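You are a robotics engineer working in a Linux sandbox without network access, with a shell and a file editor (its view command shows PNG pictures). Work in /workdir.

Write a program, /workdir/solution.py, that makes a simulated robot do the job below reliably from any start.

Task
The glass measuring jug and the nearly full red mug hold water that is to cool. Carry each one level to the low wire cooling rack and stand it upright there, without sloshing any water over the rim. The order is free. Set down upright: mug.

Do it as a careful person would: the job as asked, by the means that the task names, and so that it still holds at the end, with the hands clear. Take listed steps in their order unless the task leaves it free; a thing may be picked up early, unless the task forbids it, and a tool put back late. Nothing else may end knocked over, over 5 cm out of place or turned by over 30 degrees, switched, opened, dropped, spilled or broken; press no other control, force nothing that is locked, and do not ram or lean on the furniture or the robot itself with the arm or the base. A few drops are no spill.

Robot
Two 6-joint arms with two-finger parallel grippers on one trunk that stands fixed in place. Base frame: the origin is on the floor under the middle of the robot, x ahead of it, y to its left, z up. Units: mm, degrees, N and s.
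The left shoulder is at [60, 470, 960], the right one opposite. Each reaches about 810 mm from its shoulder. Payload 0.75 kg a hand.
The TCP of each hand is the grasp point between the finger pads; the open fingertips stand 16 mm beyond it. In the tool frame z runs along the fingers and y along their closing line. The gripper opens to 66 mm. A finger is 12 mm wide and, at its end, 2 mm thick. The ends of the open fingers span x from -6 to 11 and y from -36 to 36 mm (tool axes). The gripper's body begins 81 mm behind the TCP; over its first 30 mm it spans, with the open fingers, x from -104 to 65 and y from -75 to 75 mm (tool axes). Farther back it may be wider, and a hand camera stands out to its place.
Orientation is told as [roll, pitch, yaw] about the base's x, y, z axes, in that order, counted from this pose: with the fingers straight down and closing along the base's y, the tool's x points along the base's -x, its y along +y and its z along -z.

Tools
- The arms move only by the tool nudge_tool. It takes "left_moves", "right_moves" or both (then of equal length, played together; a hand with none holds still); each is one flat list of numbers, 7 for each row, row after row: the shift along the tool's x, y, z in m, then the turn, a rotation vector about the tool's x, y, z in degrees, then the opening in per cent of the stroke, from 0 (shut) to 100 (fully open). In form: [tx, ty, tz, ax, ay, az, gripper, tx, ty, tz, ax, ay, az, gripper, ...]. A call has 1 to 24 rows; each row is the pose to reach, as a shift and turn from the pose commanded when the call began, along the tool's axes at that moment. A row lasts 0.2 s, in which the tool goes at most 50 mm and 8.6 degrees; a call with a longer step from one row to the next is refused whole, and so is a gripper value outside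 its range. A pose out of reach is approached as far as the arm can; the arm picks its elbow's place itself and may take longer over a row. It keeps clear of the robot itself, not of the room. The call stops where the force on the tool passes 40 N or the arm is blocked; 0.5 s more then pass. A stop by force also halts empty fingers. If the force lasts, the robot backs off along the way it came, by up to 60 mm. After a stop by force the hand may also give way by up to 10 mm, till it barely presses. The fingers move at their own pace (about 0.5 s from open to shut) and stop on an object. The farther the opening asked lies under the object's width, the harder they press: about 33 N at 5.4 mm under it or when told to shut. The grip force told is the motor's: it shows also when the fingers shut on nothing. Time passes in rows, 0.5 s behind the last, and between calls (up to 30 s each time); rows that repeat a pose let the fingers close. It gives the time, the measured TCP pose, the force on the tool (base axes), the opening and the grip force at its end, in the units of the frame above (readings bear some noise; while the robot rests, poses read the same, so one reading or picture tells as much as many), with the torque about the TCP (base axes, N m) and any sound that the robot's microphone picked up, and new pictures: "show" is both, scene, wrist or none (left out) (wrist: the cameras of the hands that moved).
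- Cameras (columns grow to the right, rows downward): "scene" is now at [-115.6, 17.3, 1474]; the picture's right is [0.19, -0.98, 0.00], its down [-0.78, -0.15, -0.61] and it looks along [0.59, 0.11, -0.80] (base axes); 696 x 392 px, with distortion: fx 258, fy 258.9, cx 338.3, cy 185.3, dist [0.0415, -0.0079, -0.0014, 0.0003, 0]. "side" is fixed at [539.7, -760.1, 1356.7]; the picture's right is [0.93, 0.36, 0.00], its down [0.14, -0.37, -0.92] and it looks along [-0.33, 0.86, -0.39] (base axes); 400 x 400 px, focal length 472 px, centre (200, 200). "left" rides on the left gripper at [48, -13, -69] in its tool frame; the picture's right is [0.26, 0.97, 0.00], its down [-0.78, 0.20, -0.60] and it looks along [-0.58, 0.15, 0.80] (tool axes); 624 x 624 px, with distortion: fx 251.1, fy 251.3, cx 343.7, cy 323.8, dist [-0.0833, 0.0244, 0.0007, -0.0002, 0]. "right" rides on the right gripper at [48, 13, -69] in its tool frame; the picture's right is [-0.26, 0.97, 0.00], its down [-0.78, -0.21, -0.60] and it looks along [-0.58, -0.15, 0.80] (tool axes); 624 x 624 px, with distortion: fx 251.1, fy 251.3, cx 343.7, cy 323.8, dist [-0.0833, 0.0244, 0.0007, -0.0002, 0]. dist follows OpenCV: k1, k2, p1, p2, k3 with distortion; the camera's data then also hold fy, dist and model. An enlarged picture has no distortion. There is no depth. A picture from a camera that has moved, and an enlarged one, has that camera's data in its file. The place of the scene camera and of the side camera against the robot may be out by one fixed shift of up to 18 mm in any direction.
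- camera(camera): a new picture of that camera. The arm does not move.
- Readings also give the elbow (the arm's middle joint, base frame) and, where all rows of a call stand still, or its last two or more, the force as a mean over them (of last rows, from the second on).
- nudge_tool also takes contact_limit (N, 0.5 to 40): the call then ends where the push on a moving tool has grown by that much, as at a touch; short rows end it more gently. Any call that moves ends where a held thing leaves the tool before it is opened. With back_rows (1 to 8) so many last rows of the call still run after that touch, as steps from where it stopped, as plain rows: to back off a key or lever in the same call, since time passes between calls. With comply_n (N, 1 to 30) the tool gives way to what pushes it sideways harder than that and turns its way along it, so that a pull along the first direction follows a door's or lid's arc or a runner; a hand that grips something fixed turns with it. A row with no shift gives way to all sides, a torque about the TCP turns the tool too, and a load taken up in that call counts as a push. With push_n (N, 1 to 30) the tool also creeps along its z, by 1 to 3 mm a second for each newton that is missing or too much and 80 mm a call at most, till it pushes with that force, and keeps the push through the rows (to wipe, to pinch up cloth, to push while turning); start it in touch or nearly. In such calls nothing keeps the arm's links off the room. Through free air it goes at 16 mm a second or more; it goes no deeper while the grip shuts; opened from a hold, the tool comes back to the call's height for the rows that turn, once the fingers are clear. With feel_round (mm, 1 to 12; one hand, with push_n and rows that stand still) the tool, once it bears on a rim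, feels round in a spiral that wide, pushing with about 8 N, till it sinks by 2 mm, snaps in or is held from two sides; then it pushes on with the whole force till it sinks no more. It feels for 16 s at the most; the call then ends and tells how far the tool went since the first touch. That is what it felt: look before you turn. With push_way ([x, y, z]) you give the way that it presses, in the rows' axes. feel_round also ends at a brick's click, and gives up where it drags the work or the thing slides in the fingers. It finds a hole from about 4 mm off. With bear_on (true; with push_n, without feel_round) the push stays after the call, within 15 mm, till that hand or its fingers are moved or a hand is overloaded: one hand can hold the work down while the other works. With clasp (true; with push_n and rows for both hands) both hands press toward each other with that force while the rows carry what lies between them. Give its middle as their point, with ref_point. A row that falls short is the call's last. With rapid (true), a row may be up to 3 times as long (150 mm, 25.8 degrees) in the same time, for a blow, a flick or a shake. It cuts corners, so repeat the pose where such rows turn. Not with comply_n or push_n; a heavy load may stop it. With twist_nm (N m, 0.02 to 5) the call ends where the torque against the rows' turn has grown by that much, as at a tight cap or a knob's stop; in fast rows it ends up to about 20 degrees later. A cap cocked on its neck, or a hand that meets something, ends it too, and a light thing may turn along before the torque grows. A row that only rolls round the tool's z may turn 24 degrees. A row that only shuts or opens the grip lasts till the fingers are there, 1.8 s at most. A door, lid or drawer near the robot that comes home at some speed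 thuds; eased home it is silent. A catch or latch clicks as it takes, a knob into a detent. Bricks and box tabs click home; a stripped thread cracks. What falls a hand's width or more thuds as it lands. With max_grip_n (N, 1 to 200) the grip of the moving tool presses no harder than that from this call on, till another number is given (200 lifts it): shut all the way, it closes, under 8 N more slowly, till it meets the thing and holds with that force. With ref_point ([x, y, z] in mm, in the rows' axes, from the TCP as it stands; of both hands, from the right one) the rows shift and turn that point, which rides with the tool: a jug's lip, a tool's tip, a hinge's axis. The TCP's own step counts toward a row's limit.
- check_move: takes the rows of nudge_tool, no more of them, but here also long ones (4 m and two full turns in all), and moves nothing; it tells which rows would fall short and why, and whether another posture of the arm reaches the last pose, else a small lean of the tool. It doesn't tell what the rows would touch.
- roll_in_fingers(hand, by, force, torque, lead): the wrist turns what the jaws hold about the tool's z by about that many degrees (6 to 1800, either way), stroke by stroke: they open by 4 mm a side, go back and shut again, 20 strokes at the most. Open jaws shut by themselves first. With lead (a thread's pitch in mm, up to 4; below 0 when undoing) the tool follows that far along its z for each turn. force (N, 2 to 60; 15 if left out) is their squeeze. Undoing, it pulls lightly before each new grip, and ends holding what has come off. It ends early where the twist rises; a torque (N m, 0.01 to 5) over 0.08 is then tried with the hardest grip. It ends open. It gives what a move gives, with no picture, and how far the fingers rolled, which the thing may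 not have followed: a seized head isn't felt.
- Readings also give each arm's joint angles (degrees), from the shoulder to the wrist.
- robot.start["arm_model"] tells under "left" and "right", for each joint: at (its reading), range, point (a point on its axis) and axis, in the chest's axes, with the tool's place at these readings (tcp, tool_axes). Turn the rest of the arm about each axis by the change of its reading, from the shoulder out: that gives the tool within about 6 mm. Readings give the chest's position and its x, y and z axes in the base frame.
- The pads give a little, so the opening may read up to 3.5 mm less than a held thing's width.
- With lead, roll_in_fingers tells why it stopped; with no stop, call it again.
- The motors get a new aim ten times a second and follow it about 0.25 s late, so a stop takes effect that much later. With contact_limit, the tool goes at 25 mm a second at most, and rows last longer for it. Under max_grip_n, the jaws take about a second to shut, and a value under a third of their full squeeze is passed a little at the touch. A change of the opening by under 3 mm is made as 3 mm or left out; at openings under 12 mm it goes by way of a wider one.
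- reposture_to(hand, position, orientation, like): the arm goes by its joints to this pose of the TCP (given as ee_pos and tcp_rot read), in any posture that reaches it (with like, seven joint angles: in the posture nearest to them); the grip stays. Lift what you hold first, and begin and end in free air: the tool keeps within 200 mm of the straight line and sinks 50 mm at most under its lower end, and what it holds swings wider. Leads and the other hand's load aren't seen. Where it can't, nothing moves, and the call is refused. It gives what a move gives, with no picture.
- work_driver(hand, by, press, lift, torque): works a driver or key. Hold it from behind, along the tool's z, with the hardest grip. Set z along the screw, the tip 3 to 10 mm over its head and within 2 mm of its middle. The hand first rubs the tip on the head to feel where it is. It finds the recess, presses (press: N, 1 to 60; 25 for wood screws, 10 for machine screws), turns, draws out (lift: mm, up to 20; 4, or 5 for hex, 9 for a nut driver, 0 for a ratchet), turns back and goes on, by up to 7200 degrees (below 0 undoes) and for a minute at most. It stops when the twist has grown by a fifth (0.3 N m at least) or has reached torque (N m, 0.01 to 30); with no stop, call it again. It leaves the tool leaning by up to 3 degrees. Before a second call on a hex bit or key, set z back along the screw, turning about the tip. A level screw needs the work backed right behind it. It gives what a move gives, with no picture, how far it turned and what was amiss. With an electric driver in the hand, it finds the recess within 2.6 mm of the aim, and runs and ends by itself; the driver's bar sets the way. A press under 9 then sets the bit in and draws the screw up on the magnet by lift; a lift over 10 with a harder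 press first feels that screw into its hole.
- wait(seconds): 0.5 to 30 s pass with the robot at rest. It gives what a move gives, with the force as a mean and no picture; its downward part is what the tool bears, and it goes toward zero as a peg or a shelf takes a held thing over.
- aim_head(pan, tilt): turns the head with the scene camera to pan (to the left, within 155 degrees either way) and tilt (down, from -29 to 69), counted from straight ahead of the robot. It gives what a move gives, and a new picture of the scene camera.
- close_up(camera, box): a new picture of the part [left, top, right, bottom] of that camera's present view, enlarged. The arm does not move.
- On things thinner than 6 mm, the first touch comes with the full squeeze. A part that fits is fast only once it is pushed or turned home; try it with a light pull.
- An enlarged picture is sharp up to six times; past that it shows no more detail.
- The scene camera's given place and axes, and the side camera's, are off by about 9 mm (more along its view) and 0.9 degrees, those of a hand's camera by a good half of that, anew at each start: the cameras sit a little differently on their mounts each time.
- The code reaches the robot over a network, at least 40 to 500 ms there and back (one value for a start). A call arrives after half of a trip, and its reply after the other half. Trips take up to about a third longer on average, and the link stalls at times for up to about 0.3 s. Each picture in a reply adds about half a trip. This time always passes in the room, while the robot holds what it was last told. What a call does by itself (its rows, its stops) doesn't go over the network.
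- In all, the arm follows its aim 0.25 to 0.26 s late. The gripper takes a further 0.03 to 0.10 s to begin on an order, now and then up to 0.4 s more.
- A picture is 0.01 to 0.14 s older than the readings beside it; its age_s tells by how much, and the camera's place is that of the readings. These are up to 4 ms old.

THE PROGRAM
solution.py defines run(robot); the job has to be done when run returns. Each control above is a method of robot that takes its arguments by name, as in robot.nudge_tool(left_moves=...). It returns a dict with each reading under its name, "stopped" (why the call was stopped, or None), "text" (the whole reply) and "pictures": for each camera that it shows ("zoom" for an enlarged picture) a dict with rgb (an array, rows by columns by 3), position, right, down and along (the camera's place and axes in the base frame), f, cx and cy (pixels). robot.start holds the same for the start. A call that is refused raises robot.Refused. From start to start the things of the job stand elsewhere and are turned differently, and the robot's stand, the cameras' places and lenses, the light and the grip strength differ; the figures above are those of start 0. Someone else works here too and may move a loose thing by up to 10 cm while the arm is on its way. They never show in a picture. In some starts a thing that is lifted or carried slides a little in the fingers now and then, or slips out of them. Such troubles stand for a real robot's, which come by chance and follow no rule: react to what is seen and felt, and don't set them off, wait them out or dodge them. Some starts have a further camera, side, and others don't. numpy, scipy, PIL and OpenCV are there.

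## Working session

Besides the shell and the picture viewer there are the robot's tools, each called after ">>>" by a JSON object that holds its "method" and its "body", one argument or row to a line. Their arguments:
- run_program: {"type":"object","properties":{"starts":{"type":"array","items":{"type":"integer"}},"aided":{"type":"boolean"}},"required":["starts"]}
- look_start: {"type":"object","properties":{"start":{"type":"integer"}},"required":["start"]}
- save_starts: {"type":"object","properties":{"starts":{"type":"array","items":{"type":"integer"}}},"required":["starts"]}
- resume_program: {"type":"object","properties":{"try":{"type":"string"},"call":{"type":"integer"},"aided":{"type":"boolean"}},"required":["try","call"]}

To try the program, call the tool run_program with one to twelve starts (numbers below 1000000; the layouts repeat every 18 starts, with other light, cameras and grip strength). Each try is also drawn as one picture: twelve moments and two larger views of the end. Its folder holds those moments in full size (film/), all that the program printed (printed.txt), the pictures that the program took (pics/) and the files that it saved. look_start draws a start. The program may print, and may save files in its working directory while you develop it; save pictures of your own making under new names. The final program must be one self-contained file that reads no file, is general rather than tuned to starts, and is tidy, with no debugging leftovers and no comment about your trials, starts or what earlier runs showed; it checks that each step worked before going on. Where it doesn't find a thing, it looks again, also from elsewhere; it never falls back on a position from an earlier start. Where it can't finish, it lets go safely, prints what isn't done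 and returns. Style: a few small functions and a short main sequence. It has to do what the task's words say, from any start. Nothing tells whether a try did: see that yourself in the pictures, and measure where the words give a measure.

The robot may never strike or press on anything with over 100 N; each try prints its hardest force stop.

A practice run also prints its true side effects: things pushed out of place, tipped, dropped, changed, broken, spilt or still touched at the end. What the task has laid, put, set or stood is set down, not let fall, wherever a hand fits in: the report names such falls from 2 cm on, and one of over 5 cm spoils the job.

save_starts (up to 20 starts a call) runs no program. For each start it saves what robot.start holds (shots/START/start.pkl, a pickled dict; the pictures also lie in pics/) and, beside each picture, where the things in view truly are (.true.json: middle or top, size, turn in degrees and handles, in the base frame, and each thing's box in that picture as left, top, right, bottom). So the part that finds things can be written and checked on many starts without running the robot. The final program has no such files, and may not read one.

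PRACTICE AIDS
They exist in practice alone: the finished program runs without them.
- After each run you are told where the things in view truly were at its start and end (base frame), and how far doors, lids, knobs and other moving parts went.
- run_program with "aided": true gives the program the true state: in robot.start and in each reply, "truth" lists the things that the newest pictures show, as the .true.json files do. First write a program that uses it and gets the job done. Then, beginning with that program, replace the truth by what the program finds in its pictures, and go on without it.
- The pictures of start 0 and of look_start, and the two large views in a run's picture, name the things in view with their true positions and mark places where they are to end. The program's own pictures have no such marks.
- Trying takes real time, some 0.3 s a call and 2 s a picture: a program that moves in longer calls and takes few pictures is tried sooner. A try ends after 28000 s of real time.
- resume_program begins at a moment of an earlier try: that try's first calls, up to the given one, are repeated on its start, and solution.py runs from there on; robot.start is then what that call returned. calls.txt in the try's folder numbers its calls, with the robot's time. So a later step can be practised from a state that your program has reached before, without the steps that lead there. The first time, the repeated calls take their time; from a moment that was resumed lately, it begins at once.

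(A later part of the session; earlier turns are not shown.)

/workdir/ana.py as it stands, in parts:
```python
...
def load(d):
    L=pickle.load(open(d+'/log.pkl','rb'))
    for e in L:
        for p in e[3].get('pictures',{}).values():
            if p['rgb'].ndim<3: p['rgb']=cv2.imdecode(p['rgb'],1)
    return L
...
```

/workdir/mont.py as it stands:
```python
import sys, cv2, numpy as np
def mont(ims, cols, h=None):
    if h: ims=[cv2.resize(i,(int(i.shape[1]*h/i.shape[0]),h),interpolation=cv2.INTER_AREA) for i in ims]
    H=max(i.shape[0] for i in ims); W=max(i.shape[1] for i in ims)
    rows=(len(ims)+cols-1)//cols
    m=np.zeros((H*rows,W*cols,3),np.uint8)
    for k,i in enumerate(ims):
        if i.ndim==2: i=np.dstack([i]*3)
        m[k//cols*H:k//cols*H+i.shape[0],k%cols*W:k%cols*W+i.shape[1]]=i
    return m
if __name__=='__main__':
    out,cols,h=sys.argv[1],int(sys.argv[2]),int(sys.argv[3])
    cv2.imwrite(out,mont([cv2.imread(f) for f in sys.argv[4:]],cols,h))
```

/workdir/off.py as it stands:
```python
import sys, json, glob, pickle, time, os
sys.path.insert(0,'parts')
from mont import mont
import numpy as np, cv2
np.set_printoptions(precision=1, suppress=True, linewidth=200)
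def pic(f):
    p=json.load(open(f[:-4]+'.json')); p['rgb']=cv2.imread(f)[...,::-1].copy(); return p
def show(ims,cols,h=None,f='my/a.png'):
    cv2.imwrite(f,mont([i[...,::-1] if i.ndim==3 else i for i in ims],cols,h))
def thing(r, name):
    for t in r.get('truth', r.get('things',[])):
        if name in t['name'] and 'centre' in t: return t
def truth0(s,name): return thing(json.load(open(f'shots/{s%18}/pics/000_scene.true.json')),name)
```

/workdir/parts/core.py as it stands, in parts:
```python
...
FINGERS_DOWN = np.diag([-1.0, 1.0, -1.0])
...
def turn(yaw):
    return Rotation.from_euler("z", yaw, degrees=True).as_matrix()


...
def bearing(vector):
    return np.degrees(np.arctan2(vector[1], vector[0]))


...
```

```bash
cd /workdir && cat parts/devlog.py ed.py summ.py short.py lag.py; ls; ls runs
```

```text
import pickle, sys, traceback
np.set_printoptions(precision=1, suppress=True, linewidth=220)
LOG = []
OUT = open('notes.txt', 'w')
def note(*a):
    print(*a, file=OUT, flush=True)
class Spy:
    def __init__(s, robot):
        s._r, s.start, s.Refused = robot, robot.start, robot.Refused
        s.truth = {}; s.see(robot.start)
    def see(s, r):
        for t in r.get('truth', []):
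            if 'centre' in t: s.truth[t['name'].split()[-1]] = t
    def __getattr__(s, name):
        def call(**kw):
            r = getattr(s._r, name)(**kw)
            s.see(r)
            st = [f.name for f in traceback.extract_stack() if f.filename.endswith('solution.py') and f.name not in ('run', '_run', 'call', 'play')]
            LOG.append((name, st, kw, r))
            if name == 'nudge_tool':
                sd = 'left' if 'left_moves' in kw else 'right'
                t = s.truth.get('jug' if sd == 'left' else 'mug')
                note(f"#{len(LOG)} {r['time']:.0f}s", sd[0], '>'.join(st[-3:]), np.array(r[sd+'_ee_pos']), 'j', np.int32(r[sd+'_joint angles'])[[1,3,5,6]], f"|F| {np.linalg.norm(r[sd+'_contact_force']):.0f} Fz {r[sd+'_contact_force'][2]:.0f} gap", r[sd+'_finger_gap'], r['stopped'] or '', *((np.array(t['centre']), t['yaw'], 'tilt', t['tilt']) if t else ()))
            return r
        return call
def spy(name, fmt):
    f = globals()[name]
    def call(*a, **k):
        r = f(*a, **k)
        note('   ', name, *fmt(r, *a))
        return r
    call.__name__ = name
    globals()[name] = call
spy('fit_outline', lambda r, v, im, o, near, reach: (r[0], 'd', r[0] - near, f'c {r[1]:.2f}'))
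spy('find_rack', lambda r, f, b: (r, 'kept' if r is b else 'NEW') if r is not b else ('kept',))
spy('match_vessel', lambda r, f, p, v, *a: (v.name, r[0].foot, r[0].yaw, round(r[1], 2)))
spy('find_yaw', lambda r, *a: (r,))
spy('find_up', lambda r, *a: (np.degrees(r[:2]),))
spy('choose_grip', lambda r, arm, v, sp, goal: (r[0].side, 'lean', r[0].lean, 'yaw', round(r[1]), 'goal', goal, 'stretch', round(arm.stretch(r[0].pose(sp.foot, r[1]))), round(arm.stretch(r[0].pose(goal, r[0].easiest_yaw(arm, goal))))))
_run = run
def run(robot):
    try:
        _run(Spy(robot))
    finally:
        out = []
        for n, st, kw, r in LOG:
            r = dict(r); r['pictures'] = {c: {k: v for k, v in p.items() if k != 'rgb'} for c, p in r.get('pictures', {}).items()}
            out.append((n, st, kw, r))
        pickle.dump(out, open('log.pkl', 'wb'))

# ARMS
s=open('parts/core.py').read()
def rep(a,b,n=1):
    global s
    assert a in s, a
    s=s.replace(a,b) if n==0 else s.replace(a,b,n)
def between(a,b,new):
    global s
    i=s.index(a); j=s.index(b,i) if b else len(s); s=s[:i]+new+s[j:]
def save():
    open('parts/core.py','w').write(s); compile(s,'core','exec')
    open('solution.py','w').write(s+open('parts/devlog.py').read())
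from off import *
import re
for d in sys.argv[1:]:
    L=pickle.load(open(d+'/log.pkl','rb')); o=[d.split('/')[-1]]
    for side,name,h in (('left','jug',965),('right','mug',957)):
        T=[(st,thing(r,name),r) for n,st,kw,r in L if n=='nudge_tool' and side+'_moves' in kw and ('carry' in st or 'set_down' in st)]
        o+=[name,'tilt',max([t['tilt'] for _,t,_ in T if t] or [-1]),'z',[int(t['centre'][2]-h) for st,t,_ in T if t and 'carry' in st]]
    o+=['Fmax',round(max(np.linalg.norm(r[s+'_contact_force']) for n,st,kw,r in L if n=='nudge_tool' for s in ('left','right')))]
    print(*o)
import pickle,sys,re
for d in sys.argv[1:]:
    L=pickle.load(open(d+'/log.pkl','rb'))
    for i,(n,st,kw,r) in enumerate(L):
        if 'out of reach' in r['text']:
            sd='left' if 'left_moves' in kw else 'right'
            print(d[5:],i+1,st[-3:],r[sd+'_ee_pos'],r[sd+'_tcp_rot'],r[sd+'_joint angles'],r[sd+'_elbow'],re.search('can: (.*)',r['text']).group(1)[:150]); break
from off import *
from core import *
def ik(p,R,sh):
    w=p-200*R[:,2]-sh; d=np.linalg.norm(w); el=np.degrees(np.arcsin(w[2]/d)); h=np.degrees(np.arccos(min(1,d/606)))
    az=bearing(w); z=R[:,2]@turn(az)
    pitch=np.degrees(np.arctan2(z[2],z[0]))
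    return np.array([az, el+h, -2*h, pitch-(el-h), np.degrees(np.arcsin(z[1]))])
def track(d,side):
    L=pickle.load(open(d+'/log.pkl','rb')); s=int(d.split('start')[1])
    st0=pickle.load(open(f'shots/{s}/start.pkl','rb')); sh=np.array([60,470 if side=='left' else -470,960.])
    rd=lambda r:(np.array(r[side+'_ee_pos']),Rotation.from_euler('xyz',r[side+'_tcp_rot'],degrees=True).as_matrix()@FINGERS_DOWN)
    p,R=rd(st0)
    for i,(n,st,kw,r) in enumerate(L):
        if n!='nudge_tool' or side+'_moves' not in kw: continue
        row=np.array(kw[side+'_moves'][-7:]); p=p+R@row[:3]*1000; R=R@Rotation.from_rotvec(row[3:6],degrees=True).as_matrix()
        if r['stopped'] or 'out of reach' in r['text']: p,R=rd(r)
        yield i+1,st,ik(p,R,sh),ik(*rd(r),sh),rd(r)[0][2]-p[2],r
if __name__=='__main__':
  for a in sys.argv[1:]:
    d,side=a.split(':'); last=None; print(a); k=0
    for i,st,qa,qr,dz,r in track('runs/'+d,side):
        if last is not None and ('pinch' in st or 'carry' in st or 'set_down' in st) and k<20:
            k+=1; print(i,st[-2][:6],'daim',qa-last[0],'moved',qr-last[1],'lag',qr-qa,round(dz,1))
        last=qa,qr
ana.py
ed.py
fing.py
lag.py
lg.py
lib0.py
lib1.py
mont.py
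my
off.py
parts
pics
ring.py
runs
short.py
shots
solution.py
start0
summ.py
t2.py
t3.py
t4.py
t5.py
t6.py
t7.py
t8.py
t_flat.py
t_survey.py
unw.py
unw2.py
002_start0
003_start0
004_start0
005_start1
005_start2
005_start3
005_start4
005_start5
005_start6
006_start3
007_start3
008_start0
008_start1
008_start10
008_start11
008_start2
008_start3
008_start4
008_start5
008_start6
008_start7
008_start8
008_start9
009_start12
009_start13
009_start14
009_start15
009_start16
009_start17
009_start19
009_start22
009_start24
009_start26
010_start0
010_start3
011_start0
011_start1
011_start2
011_start4
011_start5
011_start6
012_start10
012_start11
012_start12
012_start13
012_start14
012_start16
012_start17
012_start5
012_start6
012_start7
012_start8
012_start9
```

```bash
cd /workdir && python3 short.py runs/01[12]_*; cat off.py; for s in 5 7 9 17; do echo == $s; cat runs/012_start$s/printed.txt | head; head -30 runs/012_start$s/notes.txt | cut -c1-200; done
```

```text
011_start5 13 ['inspect', 'look_down', 'move'] [362.1, 362.3, 1157.8] [-1.2, 22.0, 19.9] [11.9, 6.7, 0.0, 65.6, 15.3, 125.2, 39.0] [152.0, 451.0, 1251.1] row 2 (row 2: joint 5 at its end (1 is at the shoulder); short by 2.0 mm and 6.0 degrees)
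011_start6 72 ['inspect', 'look_down', 'move'] [265.2, 250.4, 1230.2] [1.5, 0.6, -14.9] [47.6, -0.3, 0.0, 56.0, -1.1, 125.7, 32.0] [99.1, 427.0, 1260.0] row 8 (row 8: joint 5 at its end (1 is at the shoulder); short by 4.0 mm and 5.0 degrees)
012_start17 9 ['inspect', 'look_down', 'move'] [454.0, 459.2, 1167.1] [0.3, 9.3, 39.7] [-1.2, 19.2, 0.0, 42.9, 6.8, 125.2, 42.0] [215.1, 473.0, 1224.0] row 9 (row 9: joint 5 at its end (1 is at the shoulder); short by 21.0 mm and 5.0 degrees)
012_start5 22 ['pinch', 'settle', 'move'] [410.9, 393.4, 1044.9] [11.5, 9.4, -179.0] [6.7, -7.1, 0.0, 102.3, 10.6, 74.2, -175.3] [82.1, 466.9, 1265.0] row 3 (row 3: joint 6 at its end (1 is at the shoulder); short by 9.0 mm and 1.0 degrees)
012_start7 9 ['inspect', 'look_down', 'move'] [464.3, 361.7, 1159.4] [0.4, 18.8, 56.3] [7.1, 24.9, 0.0, 37.1, 20.5, 125.4, 74.2] [238.9, 447.9, 1207.0] row 13 (row 13: joint 5 at its end (1 is at the shoulder); short by 11.0 mm and 2.0 degrees)
012_start9 63 ['inspect', 'look_down', 'move'] [461.0, -231.8, 1142.3] [-1.2, 1.5, 69.5] [31.5, 35.0, 0.0, 20.5, -2.3, 125.0, -39.4] [248.2, -355.0, 1172.0] row 11 (row 11: joint 5 at its end (1 is at the shoulder); short by 2.0 mm and 7.0 degrees)
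import sys, json, glob, pickle, time, os
sys.path.insert(0,'parts')
from mont import mont
import numpy as np, cv2
np.set_printoptions(precision=1, suppress=True, linewidth=200)
def pic(f):
    p=json.load(open(f[:-4]+'.json')); p['rgb']=cv2.imread(f)[...,::-1].copy(); return p
def show(ims,cols,h=None,f='my/a.png'):
    cv2.imwrite(f,mont([i[...,::-1] if i.ndim==3 else i for i in ims],cols,h))
def thing(r, name):
    for t in r.get('truth', r.get('things',[])):
        if name in t['name'] and 'centre' in t: return t
def truth0(s,name): return thing(json.load(open(f'shots/{s%18}/pics/000_scene.true.json')),name)
== 5
transfer: the left hand fell short
transfer: the left hand fell short
transfer: the left hand fell short
Not done: the jug is not seen standing on the rack.
#1 5s l park>settle>move [ 296.7  543.2 1170.7] j [-20  89 106 -18] |F| 16 Fz -13 gap 66.0  [429. 334. 965.] 162.0 tilt 0
#2 9s r park>settle>move [ 298.1 -542.1 1172.9] j [-20  88 106 -18] |F| 14 Fz -11 gap 66.0  [ 449. -438.  957.] -159.0 tilt 0
    fit_outline [394.2  23.2 906.2] d [13.2 -3.8 -3.8] c 0.11
    find_rack Spot(foot=array([394.2,  23.2, 910. ]), yaw=np.float64(85.0)) NEW
    match_vessel jug [404.9 350.8 910. ] 336 0.92
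    match_vessel mug [ 465.3 -408.   910. ] 200 0.96
    choose_grip -1 lean 8 yaw 136 goal [358.5 131.7 928. ] stretch 385 432
#9 18s l inspect>look_down>move [ 372.9  377.6 1157.6] j [-14  89  90 140] |F| 17 Fz 11 gap 66.0  [429. 334. 965.] 162.0 tilt 0
#10 19s l inspect>look_down>move [ 374.5  371.6 1157.6] j [-15  90  88 146] |F| 16 Fz 10 gap 66.0  [429. 334. 965.] 162.0 tilt 0
    fit_outline [422.1 333.4 924.8] d [ 17.2 -17.4  14.8] c 0.99
    find_yaw 340
    choose_grip 1 lean 8 yaw -181 goal [358.5 131.7 928. ] stretch 417 432
#12 26s l inspect>look_down>move [ 356.8  346.8 1150.2] j [ -5  78 106  22] |F| 20 Fz 12 gap 66.0  [429. 334. 965.] 162.0 tilt 0
#13 28s l inspect>look_down>move [ 352.7  342.8 1149.3] j [ -8  82 101   0] |F| 18 Fz 11 gap 66.0  [429. 334. 965.] 162.0 tilt 0
#14 34s l inspect>look_down>move [ 351.9  343.1 1151.9] j [ -14   89   92 -132] |F| 16 Fz 9 gap 66.0  [429. 334. 965.] 162.0 tilt 0
#15 36s l inspect>look_down>move [ 351.2  343.7 1152. ] j [ -18   93   85 -153] |F| 16 Fz 10 gap 66.0  [429. 334. 965.] 162.0 tilt 0
#17 37s l inspect>look_down>move [ 402.7  343.5 1105.4] j [ -12   98   73 -154] |F| 8 Fz 8 gap 66.0  [429. 334. 965.] 162.0 tilt 0
    fit_outline [ 1.6  0.8 10.2] d [ 1.6  0.8 10.2] c 0.82
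    find_up [-1.3  1.1]
    fit_outline [410.9 336.4 910.8] d [-11.2   3.  -14. ] c 0.99
#20 43s l pinch>settle>move [ 412.9  393.3 1054.8] j [  -7  100   75 -174] |F| 3 Fz 2 gap 66.0  [429. 334. 965.] 162.0 tilt 0
    fit_outline [413.7 339.6 912.2] d [2.8 3.2 1.4] c 0.83
#22 45s l pinch>settle>move [ 410.9  393.4 1044.9] j [  -7  102   74 -175] |F| 8 Fz 7 gap 66.0  [429. 334. 965.] 162.0 tilt 0
#23 46s l let_go>settle>move [ 409.6  394.5 1063.4] j [  -7   98   78 -174] |F| 13 Fz -9 gap 66.0  [429. 334. 965.] 162.0 tilt 0
#24 47s l let_go>settle>move [ 411.6  394.6 1071.5] j [  -7   97   79 -174] |F| 13 Fz -9 gap 66.0  [429. 334. 965.] 162.0 tilt 0
    fit_outline [413.4 339.4 912.2] d [  1.8 -55.2  -7.8] c 0.84
    find_yaw 344
#26 51s l attempt>park>move [ 385.8  399.2 1103.2] j [ -11   95   86 -173] |F| 8 Fz -8 gap 66.0  [429. 334. 965.] 162.0 tilt 0
#27 56s l park>settle>move [ 322.5  505.3 1160.1] j [-15  87 107 -53] |F| 9 Fz -8 gap 66.0  [429. 334. 965.] 162.0 tilt 0
#28 59s l park>settle>move [ 300.   542.  1179.2] j [-17  85 110 -18] |F| 6 Fz -4 gap 66.0  [429. 334. 965.] 162.0 tilt 0
== 7
transfer: the left hand fell short
transfer: the left hand fell short
transfer: the left hand fell short
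Not done: the jug is not seen standing on the rack.
#1 2s l park>settle>move [ 301.6  541.9 1168.5] j [-18  88 107 -17] |F| 10 Fz -10 gap 66.0  [458. 317. 965.] 63.0 tilt 0
#2 6s r park>settle>move [ 297.5 -541.5 1172.1] j [-20  88 106 -17] |F| 16 Fz -13 gap 66.0  [ 523. -404.  957.] 74.0 tilt 0
    fit_outline [461.8 -73.  906.2] d [13.8  0.  -3.8] c 0.17
    find_rack Spot(foot=array([461.8, -73. , 910. ]), yaw=np.float64(80.75)) NEW
    match_vessel jug [464.3 314.1 910. ] 248 0.98
    match_vessel mug [ 527.5 -426.8  910. ] 80 0.96
    choose_grip -1 lean 8 yaw 59 goal [434.3  37.9 928. ] stretch 419 534
#9 13s l inspect>look_down>move [ 464.3  361.7 1159.4] j [ 24  37 125  74] |F| 32 Fz -19 gap 66.0  [458. 317. 965.] 63.0 tilt 0
    fit_outline [469.5 324.7 917.6] d [  5.2 -37.   -2.4] c 0.99
    find_yaw 240
#11 19s l park>settle>move [ 303.7  541.7 1172.8] j [-18  87 107 -17] |F| 17 Fz 12 gap 66.0  [458. 317. 965.] 63.0 tilt 0
    find_rack kept
    match_vessel jug [464.3 314.1 910. ] 248 0.98
    match_vessel mug [ 527.5 -426.8  910. ] 80 0.96
    choose_grip -1 lean 8 yaw 59 goal [434.3  37.9 928. ] stretch 419 534
#18 27s l inspect>look_down>move [ 471.6  351.7 1156.4] j [ 27  33 125  79] |F| 32 Fz -18 gap 66.0  [458. 317. 965.] 63.0 tilt 0
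    fit_outline [470.9 325.3 917.2] d [ 6.6 11.2  7.2] c 0.98
    find_yaw 240
    choose_grip -1 lean 8 yaw 61 goal [434.3  37.9 928. ] stretch 425 534
#20 31s l inspect>look_down>move [ 475.   355.7 1154.7] j [ 28  32 126  78] |F| 4 Fz 3 gap 66.0  [458. 317. 965.] 63.0 tilt 0
    fit_outline [470.8 325.1 917. ] d [ -4.2 -30.6  -3. ] c 0.99
    find_yaw 240
#22 37s l park>settle>move [ 303.3  542.5 1170.3] j [-18  88 106 -17] |F| 16 Fz 12 gap 66.0  [458. 317. 965.] 63.0 tilt 0
    find_rack kept
    match_vessel jug [464.3 314.1 910. ] 248 0.98
    match_vessel mug [ 527.5 -426.8  910. ] 80 0.96
    choose_grip -1 lean 8 yaw 59 goal [434.3  37.9 928. ] stretch 419 534
#29 44s l inspect>look_down>move [ 470.1  354.7 1158.5] j [ 26  34 125  78] |F| 32 Fz -18 gap 66.0  [458. 317. 965.] 63.0 tilt 0
    fit_outline [470.5 324.9 917.2] d [  0.4 -29.8  -2.8] c 0.99
    find_yaw 240
== 9
transfer: the right hand fell short
transfer: the right hand fell short
transfer: the right hand fell short
Not done: the mug is not seen standing on the rack.
#1 3s l park>settle>move [ 296.9  540.7 1173.3] j [-20  88 107 -17] |F| 14 Fz -12 gap 65.9  [432. 469. 965.] 163.0 tilt 0
#2 8s r park>settle>move [ 298.2 -544.7 1173.1] j [-19  88 107 -18] |F| 14 Fz -10 gap 65.9  [ 521. -227.  957.] -16.0 tilt 0
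    fit_outline [443.8  94.4 906.2] d [ 7.8 -4.6 -3.8] c 0.12
    find_rack Spot(foot=array([443.8,  94.4, 910. ]), yaw=np.float64(97.0)) NEW
    match_vessel jug [402.1 450.8 910. ] 336 0.87
    match_vessel mug [ 501.1 -231.7  910. ] 152 0.98
    choose_grip -1 lean 8 yaw 137 goal [386.3 193.1 928. ] stretch 352 413
#9 18s l inspect>look_down>move [ 367.3  478.1 1154. ] j [-14  89  96 119] |F| 15 Fz 9 gap 65.9  [432. 469. 965.] 163.0 tilt 0
#10 20s l inspect>look_down>move [ 371.8  473.2 1153.3] j [-15  91  92 126] |F| 15 Fz 9 gap 65.9  [432. 469. 965.] 163.0 tilt 0
    fit_outline [419.7 457.8 905.4] d [17.6  7.  -4.6] c 0.99
    find_yaw 344
    choose_grip -1 lean 8 yaw 148 goal [386.3 193.1 928. ] stretch 372 413
#12 24s l inspect>look_down>move [ 354.8  483.4 1132.4] j [-22 101  85 136] |F| 14 Fz 9 gap 65.9  [432. 469. 965.] 163.0 tilt 0
#14 26s l inspect>look_down>move [ 396.9  457.1 1084.9] j [-16 105  72 141] |F| 7 Fz 7 gap 65.9  [432. 469. 965.] 163.0 tilt 0
    fit_outline [ -1.2   1.2 -10.4] d [ -1.2   1.2 -10.4] c 0.74
    find_up [-0.6  3.8]
    fit_outline [416.1 471.6 911.4] d [-3.6 13.8  6. ] c 0.98
#17 32s l pinch>settle>move [ 386.3  425.1 1057.3] j [-14 106  74 157] |F| 4 Fz 3 gap 65.9  [432. 469. 965.] 163.0 tilt 0
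    fit_outline [410.7 471.6 907.2] d [-5.4  0.  -4.2] c 0.93
#19 34s l pinch>settle>move [ 378.1  422.7 1027.4] j [-14 112  70 160] |F| 8 Fz 6 gap 65.9  [432. 469. 965.] 163.0 tilt 0
    fit_outline [411.1 472.6 905.4] d [ 0.4  1.  -1.8] c 0.82
#21 37s l pinch>settle>move [376.1 424.8 994.8] j [-13 118  62 159] |F| 8 Fz 8 gap 65.9  [432. 469. 965.] 163.0 tilt 0
#22 38s l pinch>settle>move [376.5 426.3 991.6] j [-13 118  62 158] |F| 7 Fz 0 gap 65.9  [432. 469. 965.] 163.0 tilt 0
#23 39s l pinch>settle>move [379.  426.2 993.3] j [-13 118  62 158] |F| 12 Fz -6 gap 65.9  [432. 469. 965.] 163.0 tilt 0
#24 42s l transfer>pinch>fingers [379.5 425.8 993.4] j [-13 118  62 159] |F| 9 Fz 0 gap 4.8  [430. 471. 967.] 165.0 tilt 2
    fit_outline [409.7 474.4 908.6] d [-1.4  1.8  3.2] c 0.65
    find_rack kept
#27 45s l transfer>carry>move [376.8 425.6 997. ] j [-13 117  64 159] |F| 18 Fz -16 gap 4.8  [427. 471. 970.] 166.0 tilt 2
    fit_outline [407.  475.6 910.2] d [0.  1.4 8. ] c 0.65
#29 47s l transfer>carry>move [ 378.4  425.1 1000.6] j [-13 116  65 159] |F| 14 Fz -14 gap 4.8  [429. 471. 973.] 166.0 tilt 2
== 17
transfer: the left hand fell short
transfer: the left hand fell short
transfer: the left hand fell short
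Not done: the jug is not seen standing on the rack.
#1 2s l park>settle>move [ 302.7  542.2 1168. ] j [-18  88 107 -17] |F| 10 Fz -10 gap 66.0  [550. 345. 965.] -111.0 tilt 0
#2 7s r park>settle>move [ 296.5 -541.2 1171.3] j [-20  89 106 -18] |F| 16 Fz -12 gap 66.0  [ 455. -329.  957.] 27.0 tilt 0
    fit_outline [460.8   3.8 913.8] d [14.8 13.8  3.8] c 0.12
    find_rack Spot(foot=array([460.8,   3.8, 910. ]), yaw=np.float64(88.25)) NEW
    match_vessel jug [559.5 359.3 910. ] 72 0.7
    match_vessel mug [ 431.3 -334.4  910. ] 24 0.96
    choose_grip -1 lean 8 yaw 68 goal [419.  110.1 928. ] stretch 486 480
#9 16s l inspect>look_down>move [ 454.   459.2 1167.1] j [ 19  42 125  42] |F| 32 Fz -21 gap 66.0  [550. 345. 965.] -111.0 tilt 0
    fit_outline [427.6 399.6 939.8] d [-26.4 -59.6  19.8] c 0.40
#11 20s l park>settle>move [ 302.4  539.7 1172. ] j [-18  87 107 -16] |F| 19 Fz 14 gap 66.0  [550. 345. 965.] -111.0 tilt 0
    find_rack kept
    match_vessel jug [559.5 359.3 910. ] 72 0.7
    match_vessel mug [ 431.3 -334.4  910. ] 24 0.96
    choose_grip -1 lean 8 yaw 68 goal [419.  110.1 928. ] stretch 486 480
#18 28s l inspect>look_down>move [ 453.2  456.8 1165. ] j [ 19  43 125  42] |F| 32 Fz -20 gap 66.0  [550. 345. 965.] -111.0 tilt 0
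    fit_outline [430.4 405.  943.8] d [-22.8 -51.8  23.8] c 0.42
#20 34s l park>settle>move [ 304.6  540.6 1172.8] j [-18  87 107 -17] |F| 19 Fz 14 gap 66.0  [550. 345. 965.] -111.0 tilt 0
    find_rack kept
    match_vessel jug [559.5 359.3 910. ] 72 0.7
    match_vessel mug [ 431.3 -334.4  910. ] 24 0.96
    choose_grip -1 lean 8 yaw 68 goal [419.  110.1 928. ] stretch 486 480
#27 43s l inspect>look_down>move [ 454.3  455.7 1164. ] j [ 19  43 125  43] |F| 32 Fz -20 gap 66.0  [550. 345. 965.] -111.0 tilt 0
    fit_outline [430.5 404.7 943.2] d [-23.8 -51.   23.2] c 0.42
#29 48s l park>settle>move [ 305.5  540.9 1172.2] j [-18  87 107 -16] |F| 18 Fz 12 gap 66.0  [550. 345. 965.] -111.0 tilt 0
    find_rack kept
    match_vessel jug [559.5 359.3 910. ] 72 0.7
    match_vessel mug [ 431.3 -334.4  910. ] 24 0.96
    choose_grip 1 lean 8 yaw -140 goal [412.6 -99.8 928. ] stretch 427 524
#36 60s r inspect>look_down>move [ 396.4 -363.7 1141.6] j [-10  88  87 144] |F| 19 Fz 10 gap 66.0  [ 455. -329.  957.] 27.0 tilt 0
#37 61s r inspect>look_down>move [ 401.  -353.4 1139.6] j [-10  89  83 153] |F| 19 Fz 11 gap 66.0  [ 455. -329.  957.] 27.0 tilt 0
```

```bash
cd /workdir && python3 -c "
import pickle,json,glob
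s=pickle.load(open('shots/0/start.pkl','rb'))
print(json.dumps(s['arm_model'],indent=0).replace('\n',''))
for i in range(18):
    t=json.load(open(glob.glob(f'shots/{i}/pics/*scene.true.json')[0] if glob.glob(f'shots/{i}/pics/*scene.true.json') else glob.glob(f'shots/{i}/*scene*.true.json')[0]))
    t=t if isinstance(t,list) else t.get('things',t)
    print(i,[(x['name'].split()[-1],x.get('centre'),x.get('yaw')) for x in t if x['name'].split()[-1] in('jug','mug','rack')])
"; ls shots
```

```text
{"left": {"at": [49.58,4.18,0.0,73.17,-0.03,103.16,49.51],"range": [[-175.0,175.0],[-104.0,70.0],[0.0,0.0],[2.0,178.0],[-175.0,175.0],[-105.0,126.0],[-175.0,175.0]],"point": [[60.0,470.0,-48.0],[60.0,470.0,0.0],[60.0,470.0,0.0],[112.7,408.1,294.9],[239.2,259.6,338.7],[302.5,185.3,360.6],[301.9,186.0,255.8]],"axis": [[0.0,0.0,-1.0],[0.7613,0.6483,0.0],[0.0,0.0,0.0],[0.7613,0.6483,0.0],[-0.6326,0.7429,-0.219],[0.7613,0.6484,0.0005],[0.0053,-0.0071,1.0]],"slides": [false,false,false,false,false,false,false],"tcp": [301.5,186.7,160.8],"tool_axes": [[-1.0,0.0004,0.0045],[0.0004,1.0,0.007],[-0.0045,0.0071,-1.0]]},"right": {"at": [60.52,20.29,0.0,50.67,0.0,109.82,60.36],"range": [[-175.0,175.0],[-104.0,70.0],[0.0,0.0],[2.0,178.0],[-175.0,175.0],[-105.0,126.0],[-175.0,175.0]],"point": [[60.0,-470.0,-48.1],[60.0,-470.0,0.0],[60.0,-470.0,0.0],[138.7,-330.8,260.7],[231.7,-166.2,326.0],[278.3,-83.9,358.6],[277.6,-85.2,253.8]],"axis": [[0.0,0.0,1.0],[-0.8705,0.4922,0.0],[0.0,0.0,0.0],[-0.8705,0.4922,0.0],[0.4653,0.8229,0.3262],[-0.8705,0.4921,0.0001],[-0.0068,-0.0119,-0.9999]],"slides": [false,false,false,false,false,false,false],"tcp": [277.0,-86.3,158.9],"tool_axes": [[-1.0,-0.0019,0.006],[-0.002,0.9999,-0.0119],[-0.006,-0.0119,-0.9999]]}}
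0 [('jug', [439.0, 465.0, 965.0], 78.0), ('rack', None, -94.0), ('mug', [408.0, -295.0, 957.0], 147.0), ('rack', [429.0, 82.0, 919.0], -94.0)]
1 [('jug', [365.0, 503.0, 965.0], 108.0), ('rack', None, -85.0), ('mug', [440.0, -171.0, 957.0], -123.0), ('rack', [374.0, 133.0, 919.0], -85.0)]
2 [('jug', [373.0, 383.0, 965.0], -104.0), ('rack', None, 103.0), ('mug', [524.0, -373.0, 957.0], 170.0), ('rack', [436.0, -29.0, 919.0], 103.0)]
3 [('jug', [392.0, 449.0, 965.0], 135.0), ('rack', None, -87.0), ('mug', [467.0, -265.0, 957.0], -5.0), ('rack', [403.0, 30.0, 919.0], -87.0)]
4 [('jug', [480.0, 365.0, 965.0], 160.0), ('rack', None, -90.0), ('mug', [370.0, -313.0, 957.0], -171.0), ('rack', [450.0, 0.0, 919.0], -90.0)]
5 [('jug', [429.0, 334.0, 965.0], 162.0), ('rack', None, -95.0), ('mug', [449.0, -438.0, 957.0], -159.0), ('rack', [392.0, 9.0, 919.0], -95.0)]
6 [('jug', [390.0, 424.0, 965.0], 9.0), ('rack', None, 93.0), ('mug', [408.0, -329.0, 957.0], -89.0), ('rack', [469.0, 24.0, 919.0], 93.0)]
7 [('jug', [458.0, 317.0, 965.0], 63.0), ('rack', None, -99.0), ('mug', [523.0, -404.0, 957.0], 74.0), ('rack', [453.0, -72.0, 919.0], -99.0)]
8 [('jug', [517.0, 370.0, 965.0], 90.0), ('rack', None, -77.0), ('mug', [511.0, -264.0, 957.0], -92.0), ('rack', [435.0, 34.0, 919.0], -77.0)]
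9 [('jug', [432.0, 469.0, 965.0], 163.0), ('rack', None, 97.0), ('mug', [521.0, -227.0, 957.0], -16.0), ('rack', [445.0, 116.0, 919.0], 97.0)]
10 [('jug', [446.0, 437.0, 965.0], 74.0), ('rack', None, -90.0), ('mug', [490.0, -307.0, 957.0], -84.0), ('rack', [400.0, 50.0, 919.0], -90.0)]
11 [('jug', [446.0, 316.0, 965.0], 82.0), ('rack', None, -74.0), ('mug', [311.0, -346.0, 957.0], -86.0), ('rack', [394.0, -42.0, 919.0], -74.0)]
12 [('jug', [398.0, 459.0, 965.0], -13.0), ('rack', None, 85.0), ('mug', [363.0, -299.0, 957.0], 9.0), ('rack', [397.0, -25.0, 919.0], 85.0)]
13 [('jug', [425.0, 399.0, 965.0], 107.0), ('rack', None, 97.0), ('mug', [310.0, -273.0, 957.0], -56.0), ('rack', [383.0, 66.0, 919.0], 97.0)]
14 [('jug', [437.0, 417.0, 965.0], 34.0), ('rack', None, -90.0), ('mug', [388.0, -315.0, 957.0], -174.0), ('rack', [450.0, 50.0, 919.0], -90.0)]
15 [('jug', [457.0, 381.0, 965.0], -123.0), ('rack', None, -90.0), ('mug', [417.0, -279.0, 957.0], -69.0), ('rack', [450.0, 50.0, 919.0], -90.0)]
16 [('jug', [350.0, 535.0, 965.0], -78.0), ('rack', None, 73.0), ('mug', [308.0, -159.0, 957.0], 175.0), ('rack', [400.0, 140.0, 919.0], 73.0)]
17 [('jug', [550.0, 345.0, 965.0], -111.0), ('rack', None, -92.0), ('mug', [455.0, -329.0, 957.0], 27.0), ('rack', [468.0, -15.0, 919.0], -92.0)]
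0
1
10
11
12
13
14
15
16
17
2
3
4
5
6
7
8
9
```

```bash
cd /workdir && cat > fr.py <<'E'
from off import *
from core import *
np.set_printoptions(precision=2)
def ik(p,R,sh):
    w=p-200*R[:,2]-sh; d=np.linalg.norm(w); el=np.degrees(np.arcsin(w[2]/d)); h=np.degrees(np.arccos(min(1,d/606)))
    az=bearing(w); z=R[:,2]@turn(az)
    pitch=np.degrees(np.arctan2(z[2],z[0]))
    return np.array([az, el+h, -2*h, pitch-(el-h), np.degrees(np.arcsin(z[1]))])
def track(d,side):
    L=pickle.load(open(d+'/log.pkl','rb')); s=int(d.split('start')[1])
    st0=pickle.load(open(f'shots/{s}/start.pkl','rb')); sh=np.array([60,470 if side=='left' else -470,960.])
    rd=lambda r:(np.array(r[side+'_ee_pos']),Rotation.from_euler('xyz',r[side+'_tcp_rot'],degrees=True).as_matrix()@FINGERS_DOWN)
    p,R=rd(st0); q0=ik(p,R,sh)
    for i,(n,st,kw,r) in enumerate(L):
        if n!='nudge_tool' or side+'_moves' not in kw: continue
        rows=np.array(kw[side+'_moves']).reshape(-1,7)
        qs=[ik(p,R,sh)]+[ik(p+R@row[:3]*1000,R@Rotation.from_rotvec(row[3:6],degrees=True).as_matrix(),sh) for row in rows]
        row=rows[-1]; p=p+R@row[:3]*1000; R=R@Rotation.from_rotvec(row[3:6],degrees=True).as_matrix()
        if r['stopped'] or 'out of reach' in r['text']: return
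        q=ik(*rd(r),sh)
        yield st,np.array(qs),q0,q,np.linalg.norm((rd(r)[0]-sh)[:2])
        q0=q
for d in sorted(glob.glob('runs/01[012]_*')):
  for side in ('left','right'):
    T=list(track(d,side)); o=[]
    for j in range(4):
        A=[];b=[]
        for st,qs,q0,q,rad in T:
            mv=q[j]-q0[j]; dq=np.diff(qs[:,j]); 
            tail=qs[-1,j]-(qs[:,j].min() if dq[-1]>0 else qs[:,j].max())
            if 'set_down' in st or 'fingers' in st or abs(mv)<0.6 or np.sign(mv)!=np.sign(tail): continue
            load='carry' in st
            lever=[0,rad/400,(rad-303*np.cos(np.radians(q[1])))/300,0][j]
            A.append([-np.sign(mv),lever,lever*load]); b.append(q[j]-qs[-1,j])
        if len(b)>5:
            x=np.linalg.lstsq(np.array(A),np.array(b),rcond=None)[0]; o+=[x if j in(1,2) else x[:1],f'±{np.std(np.array(A)@x-b):.2f} n{len(b)}']
    if o: print(d[5:],side[0],*o)
E
python3 fr.py
```

```text
010_start0 l [0.05] ±0.42 n14 [ 1.07 -0.67 -0.38] ±0.25 n14 [ 0.36 -0.08 -0.59] ±0.26 n21 [0.25] ±0.22 n16
010_start0 r [0.03] ±0.39 n7 [ 0.63  0.13 -0.49] ±0.14 n6 [ 0.66 -0.3  -0.03] ±0.18 n13 [0.25] ±0.26 n11
010_start3 l [0.09] ±0.49 n14 [ 0.95  0.04 -0.78] ±0.21 n10 [ 0.43 -0.44 -0.24] ±0.18 n18 [0.3] ±0.28 n13
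010_start3 r [-0.18] ±0.57 n12 [ 1.14 -0.34 -0.49] ±0.28 n9 [ 0.38 -0.32 -0.25] ±0.26 n15 [0.2] ±0.26 n17
011_start0 l [0.07] ±0.34 n8 [ 0.95 -0.66 -0.6 ] ±0.29 n9 [ 0.4  -0.09 -0.4 ] ±0.15 n16 [0.28] ±0.16 n16
011_start0 r [-0.21] ±0.50 n10 [ 0.94 -0.24 -0.55] ±0.27 n10 [ 0.39 -0.05 -0.4 ] ±0.21 n17 [0.22] ±0.24 n16
011_start1 l [-0.04] ±0.28 n10 [ 0.8  -0.58 -0.73] ±0.14 n8 [ 0.39 -0.17 -0.39] ±0.10 n18 [0.28] ±0.17 n15
011_start1 r [0.1] ±0.17 n8 [ 0.98 -0.85 -0.35] ±0.16 n7 [ 0.51  0.07 -0.33] ±0.28 n13 [0.22] ±0.24 n12
011_start2 l [-0.02] ±0.43 n15 [ 0.84 -0.05 -0.45] ±0.32 n20 [ 0.5  -0.36 -0.4 ] ±0.20 n25 [0.27] ±0.22 n25
011_start2 r [-0.22] ±0.52 n10 [ 0.77 -0.5  -0.94] ±0.20 n10 [ 0.46 -0.1  -0.34] ±0.20 n14 [0.28] ±0.24 n18
011_start4 l [0.29] ±0.59 n10 [ 0.88 -0.21 -0.96] ±0.16 n9 [ 0.4  -0.18 -0.37] ±0.18 n16 [0.2] ±0.20 n17
011_start4 r [-0.17] ±0.44 n10 [ 0.92 -0.04 -0.5 ] ±0.32 n9 [ 0.37 -0.24 -0.4 ] ±0.18 n15 [0.17] ±0.14 n16
011_start6 l [-0.02] ±0.39 n12 [ 0.9  -0.14 -0.62] ±0.40 n10 [ 0.52 -0.3  -0.24] ±0.28 n19 [0.27] ±0.26 n20
012_start10 l [-0.05] ±0.40 n15 [ 0.8  -0.52 -0.24] ±0.41 n16 [ 0.5  -0.27 -0.36] ±0.20 n27 [0.26] ±0.20 n24
012_start10 r [0.08] ±0.46 n6 [ 0.29 -0.03 -0.61] ±0.20 n9 [0.22] ±0.22 n8
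012_start11 l [-0.05] ±0.49 n8 [ 0.97 -0.36 -0.54] ±0.22 n8 [ 0.29 -0.29 -0.55] ±0.24 n13 [0.11] ±0.27 n13
012_start11 r [-0.04] ±0.36 n7 [ 0.43 -0.24 -0.32] ±0.12 n12 [0.29] ±0.15 n10
012_start12 l [0.37] ±0.67 n18 [ 0.77 -0.18 -0.3 ] ±0.16 n14 [ 0.5  -0.36 -0.26] ±0.10 n28 [0.26] ±0.26 n27
012_start12 r [-0.24] ±0.44 n9 [ 0.79  0.22 -0.71] ±0.24 n11 [ 0.38 -0.17 -0.39] ±0.14 n13 [0.16] ±0.11 n13
012_start13 l [-0.1] ±0.30 n7 [ 1.01 -0.25 -0.84] ±0.21 n9 [ 0.25 -0.19 -0.47] ±0.15 n15 [0.18] ±0.21 n12
012_start13 r [-0.03] ±0.57 n9 [ 0.96  0.04 -0.58] ±0.33 n9 [ 0.39 -0.29 -0.3 ] ±0.25 n13 [0.36] ±0.25 n12
012_start14 l [-0.25] ±0.55 n23 [ 0.88 -0.19 -0.94] ±0.24 n29 [ 0.38 -0.27 -0.29] ±0.16 n41 [0.06] ±0.20 n38
012_start14 r [-0.46] ±0.62 n25 [ 0.76  0.02 -0.42] ±0.23 n36 [ 0.42 -0.31 -0.18] ±0.21 n43 [0.17] ±0.21 n41
012_start16 l [0.09] ±0.28 n9 [ 0.8  -0.59 -0.4 ] ±0.26 n10 [ 0.43 -0.25 -0.27] ±0.13 n13 [0.39] ±0.20 n15
012_start16 r [0.09] ±0.26 n17 [ 0.99 -0.79 -0.45] ±0.24 n26 [ 0.41 -0.06 -0.33] ±0.19 n35 [0.19] ±0.24 n30
012_start17 r [0.16] ±0.45 n9 [ 0.98 -0.26 -0.38] ±0.23 n8 [ 0.42 -0.15 -0.4 ] ±0.14 n12 [0.2] ±0.14 n15
012_start5 l [0.04] ±0.49 n7 [0.56 0.1  0.  ] ±0.21 n6 [-1.58  1.38  0.  ] ±0.15 n6 [0.23] ±0.31 n7
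012_start5 r [0.14] ±0.45 n11 [ 1.05 -0.15 -0.85] ±0.11 n7 [ 0.53 -0.37  0.05] ±0.18 n14 [0.27] ±0.22 n15
012_start6 l [-0.1] ±0.38 n12 [ 0.8  -0.38 -0.27] ±0.19 n11 [ 0.44 -0.18 -0.34] ±0.16 n18 [0.18] ±0.22 n16
012_start6 r [0.25] ±0.62 n8 [ 0.1   0.07 -0.9 ] ±0.13 n11 [0.28] ±0.23 n13
012_start7 r [-0.09] ±0.26 n7 [ 1.62 -0.09 -0.92] ±0.32 n7 [ 0.7  -0.17  0.09] ±0.58 n15 [0.42] ±0.34 n13
012_start8 l [0.02] ±0.30 n9 [ 1.03 -0.79 -0.95] ±0.11 n9 [ 0.49 -0.32 -0.27] ±0.18 n15 [0.14] ±0.16 n15
012_start8 r [-0.08] ±0.43 n8 [ 1.16 -0.46 -0.73] ±0.25 n8 [ 0.54 -0.29  0.06] ±0.29 n13 [0.14] ±0.25 n11
012_start9 l [0.22] ±0.43 n12 [ 0.79 -0.06 -0.99] ±0.15 n8 [ 0.45 -0.24 -0.25] ±0.17 n17 [0.28] ±0.22 n14
```

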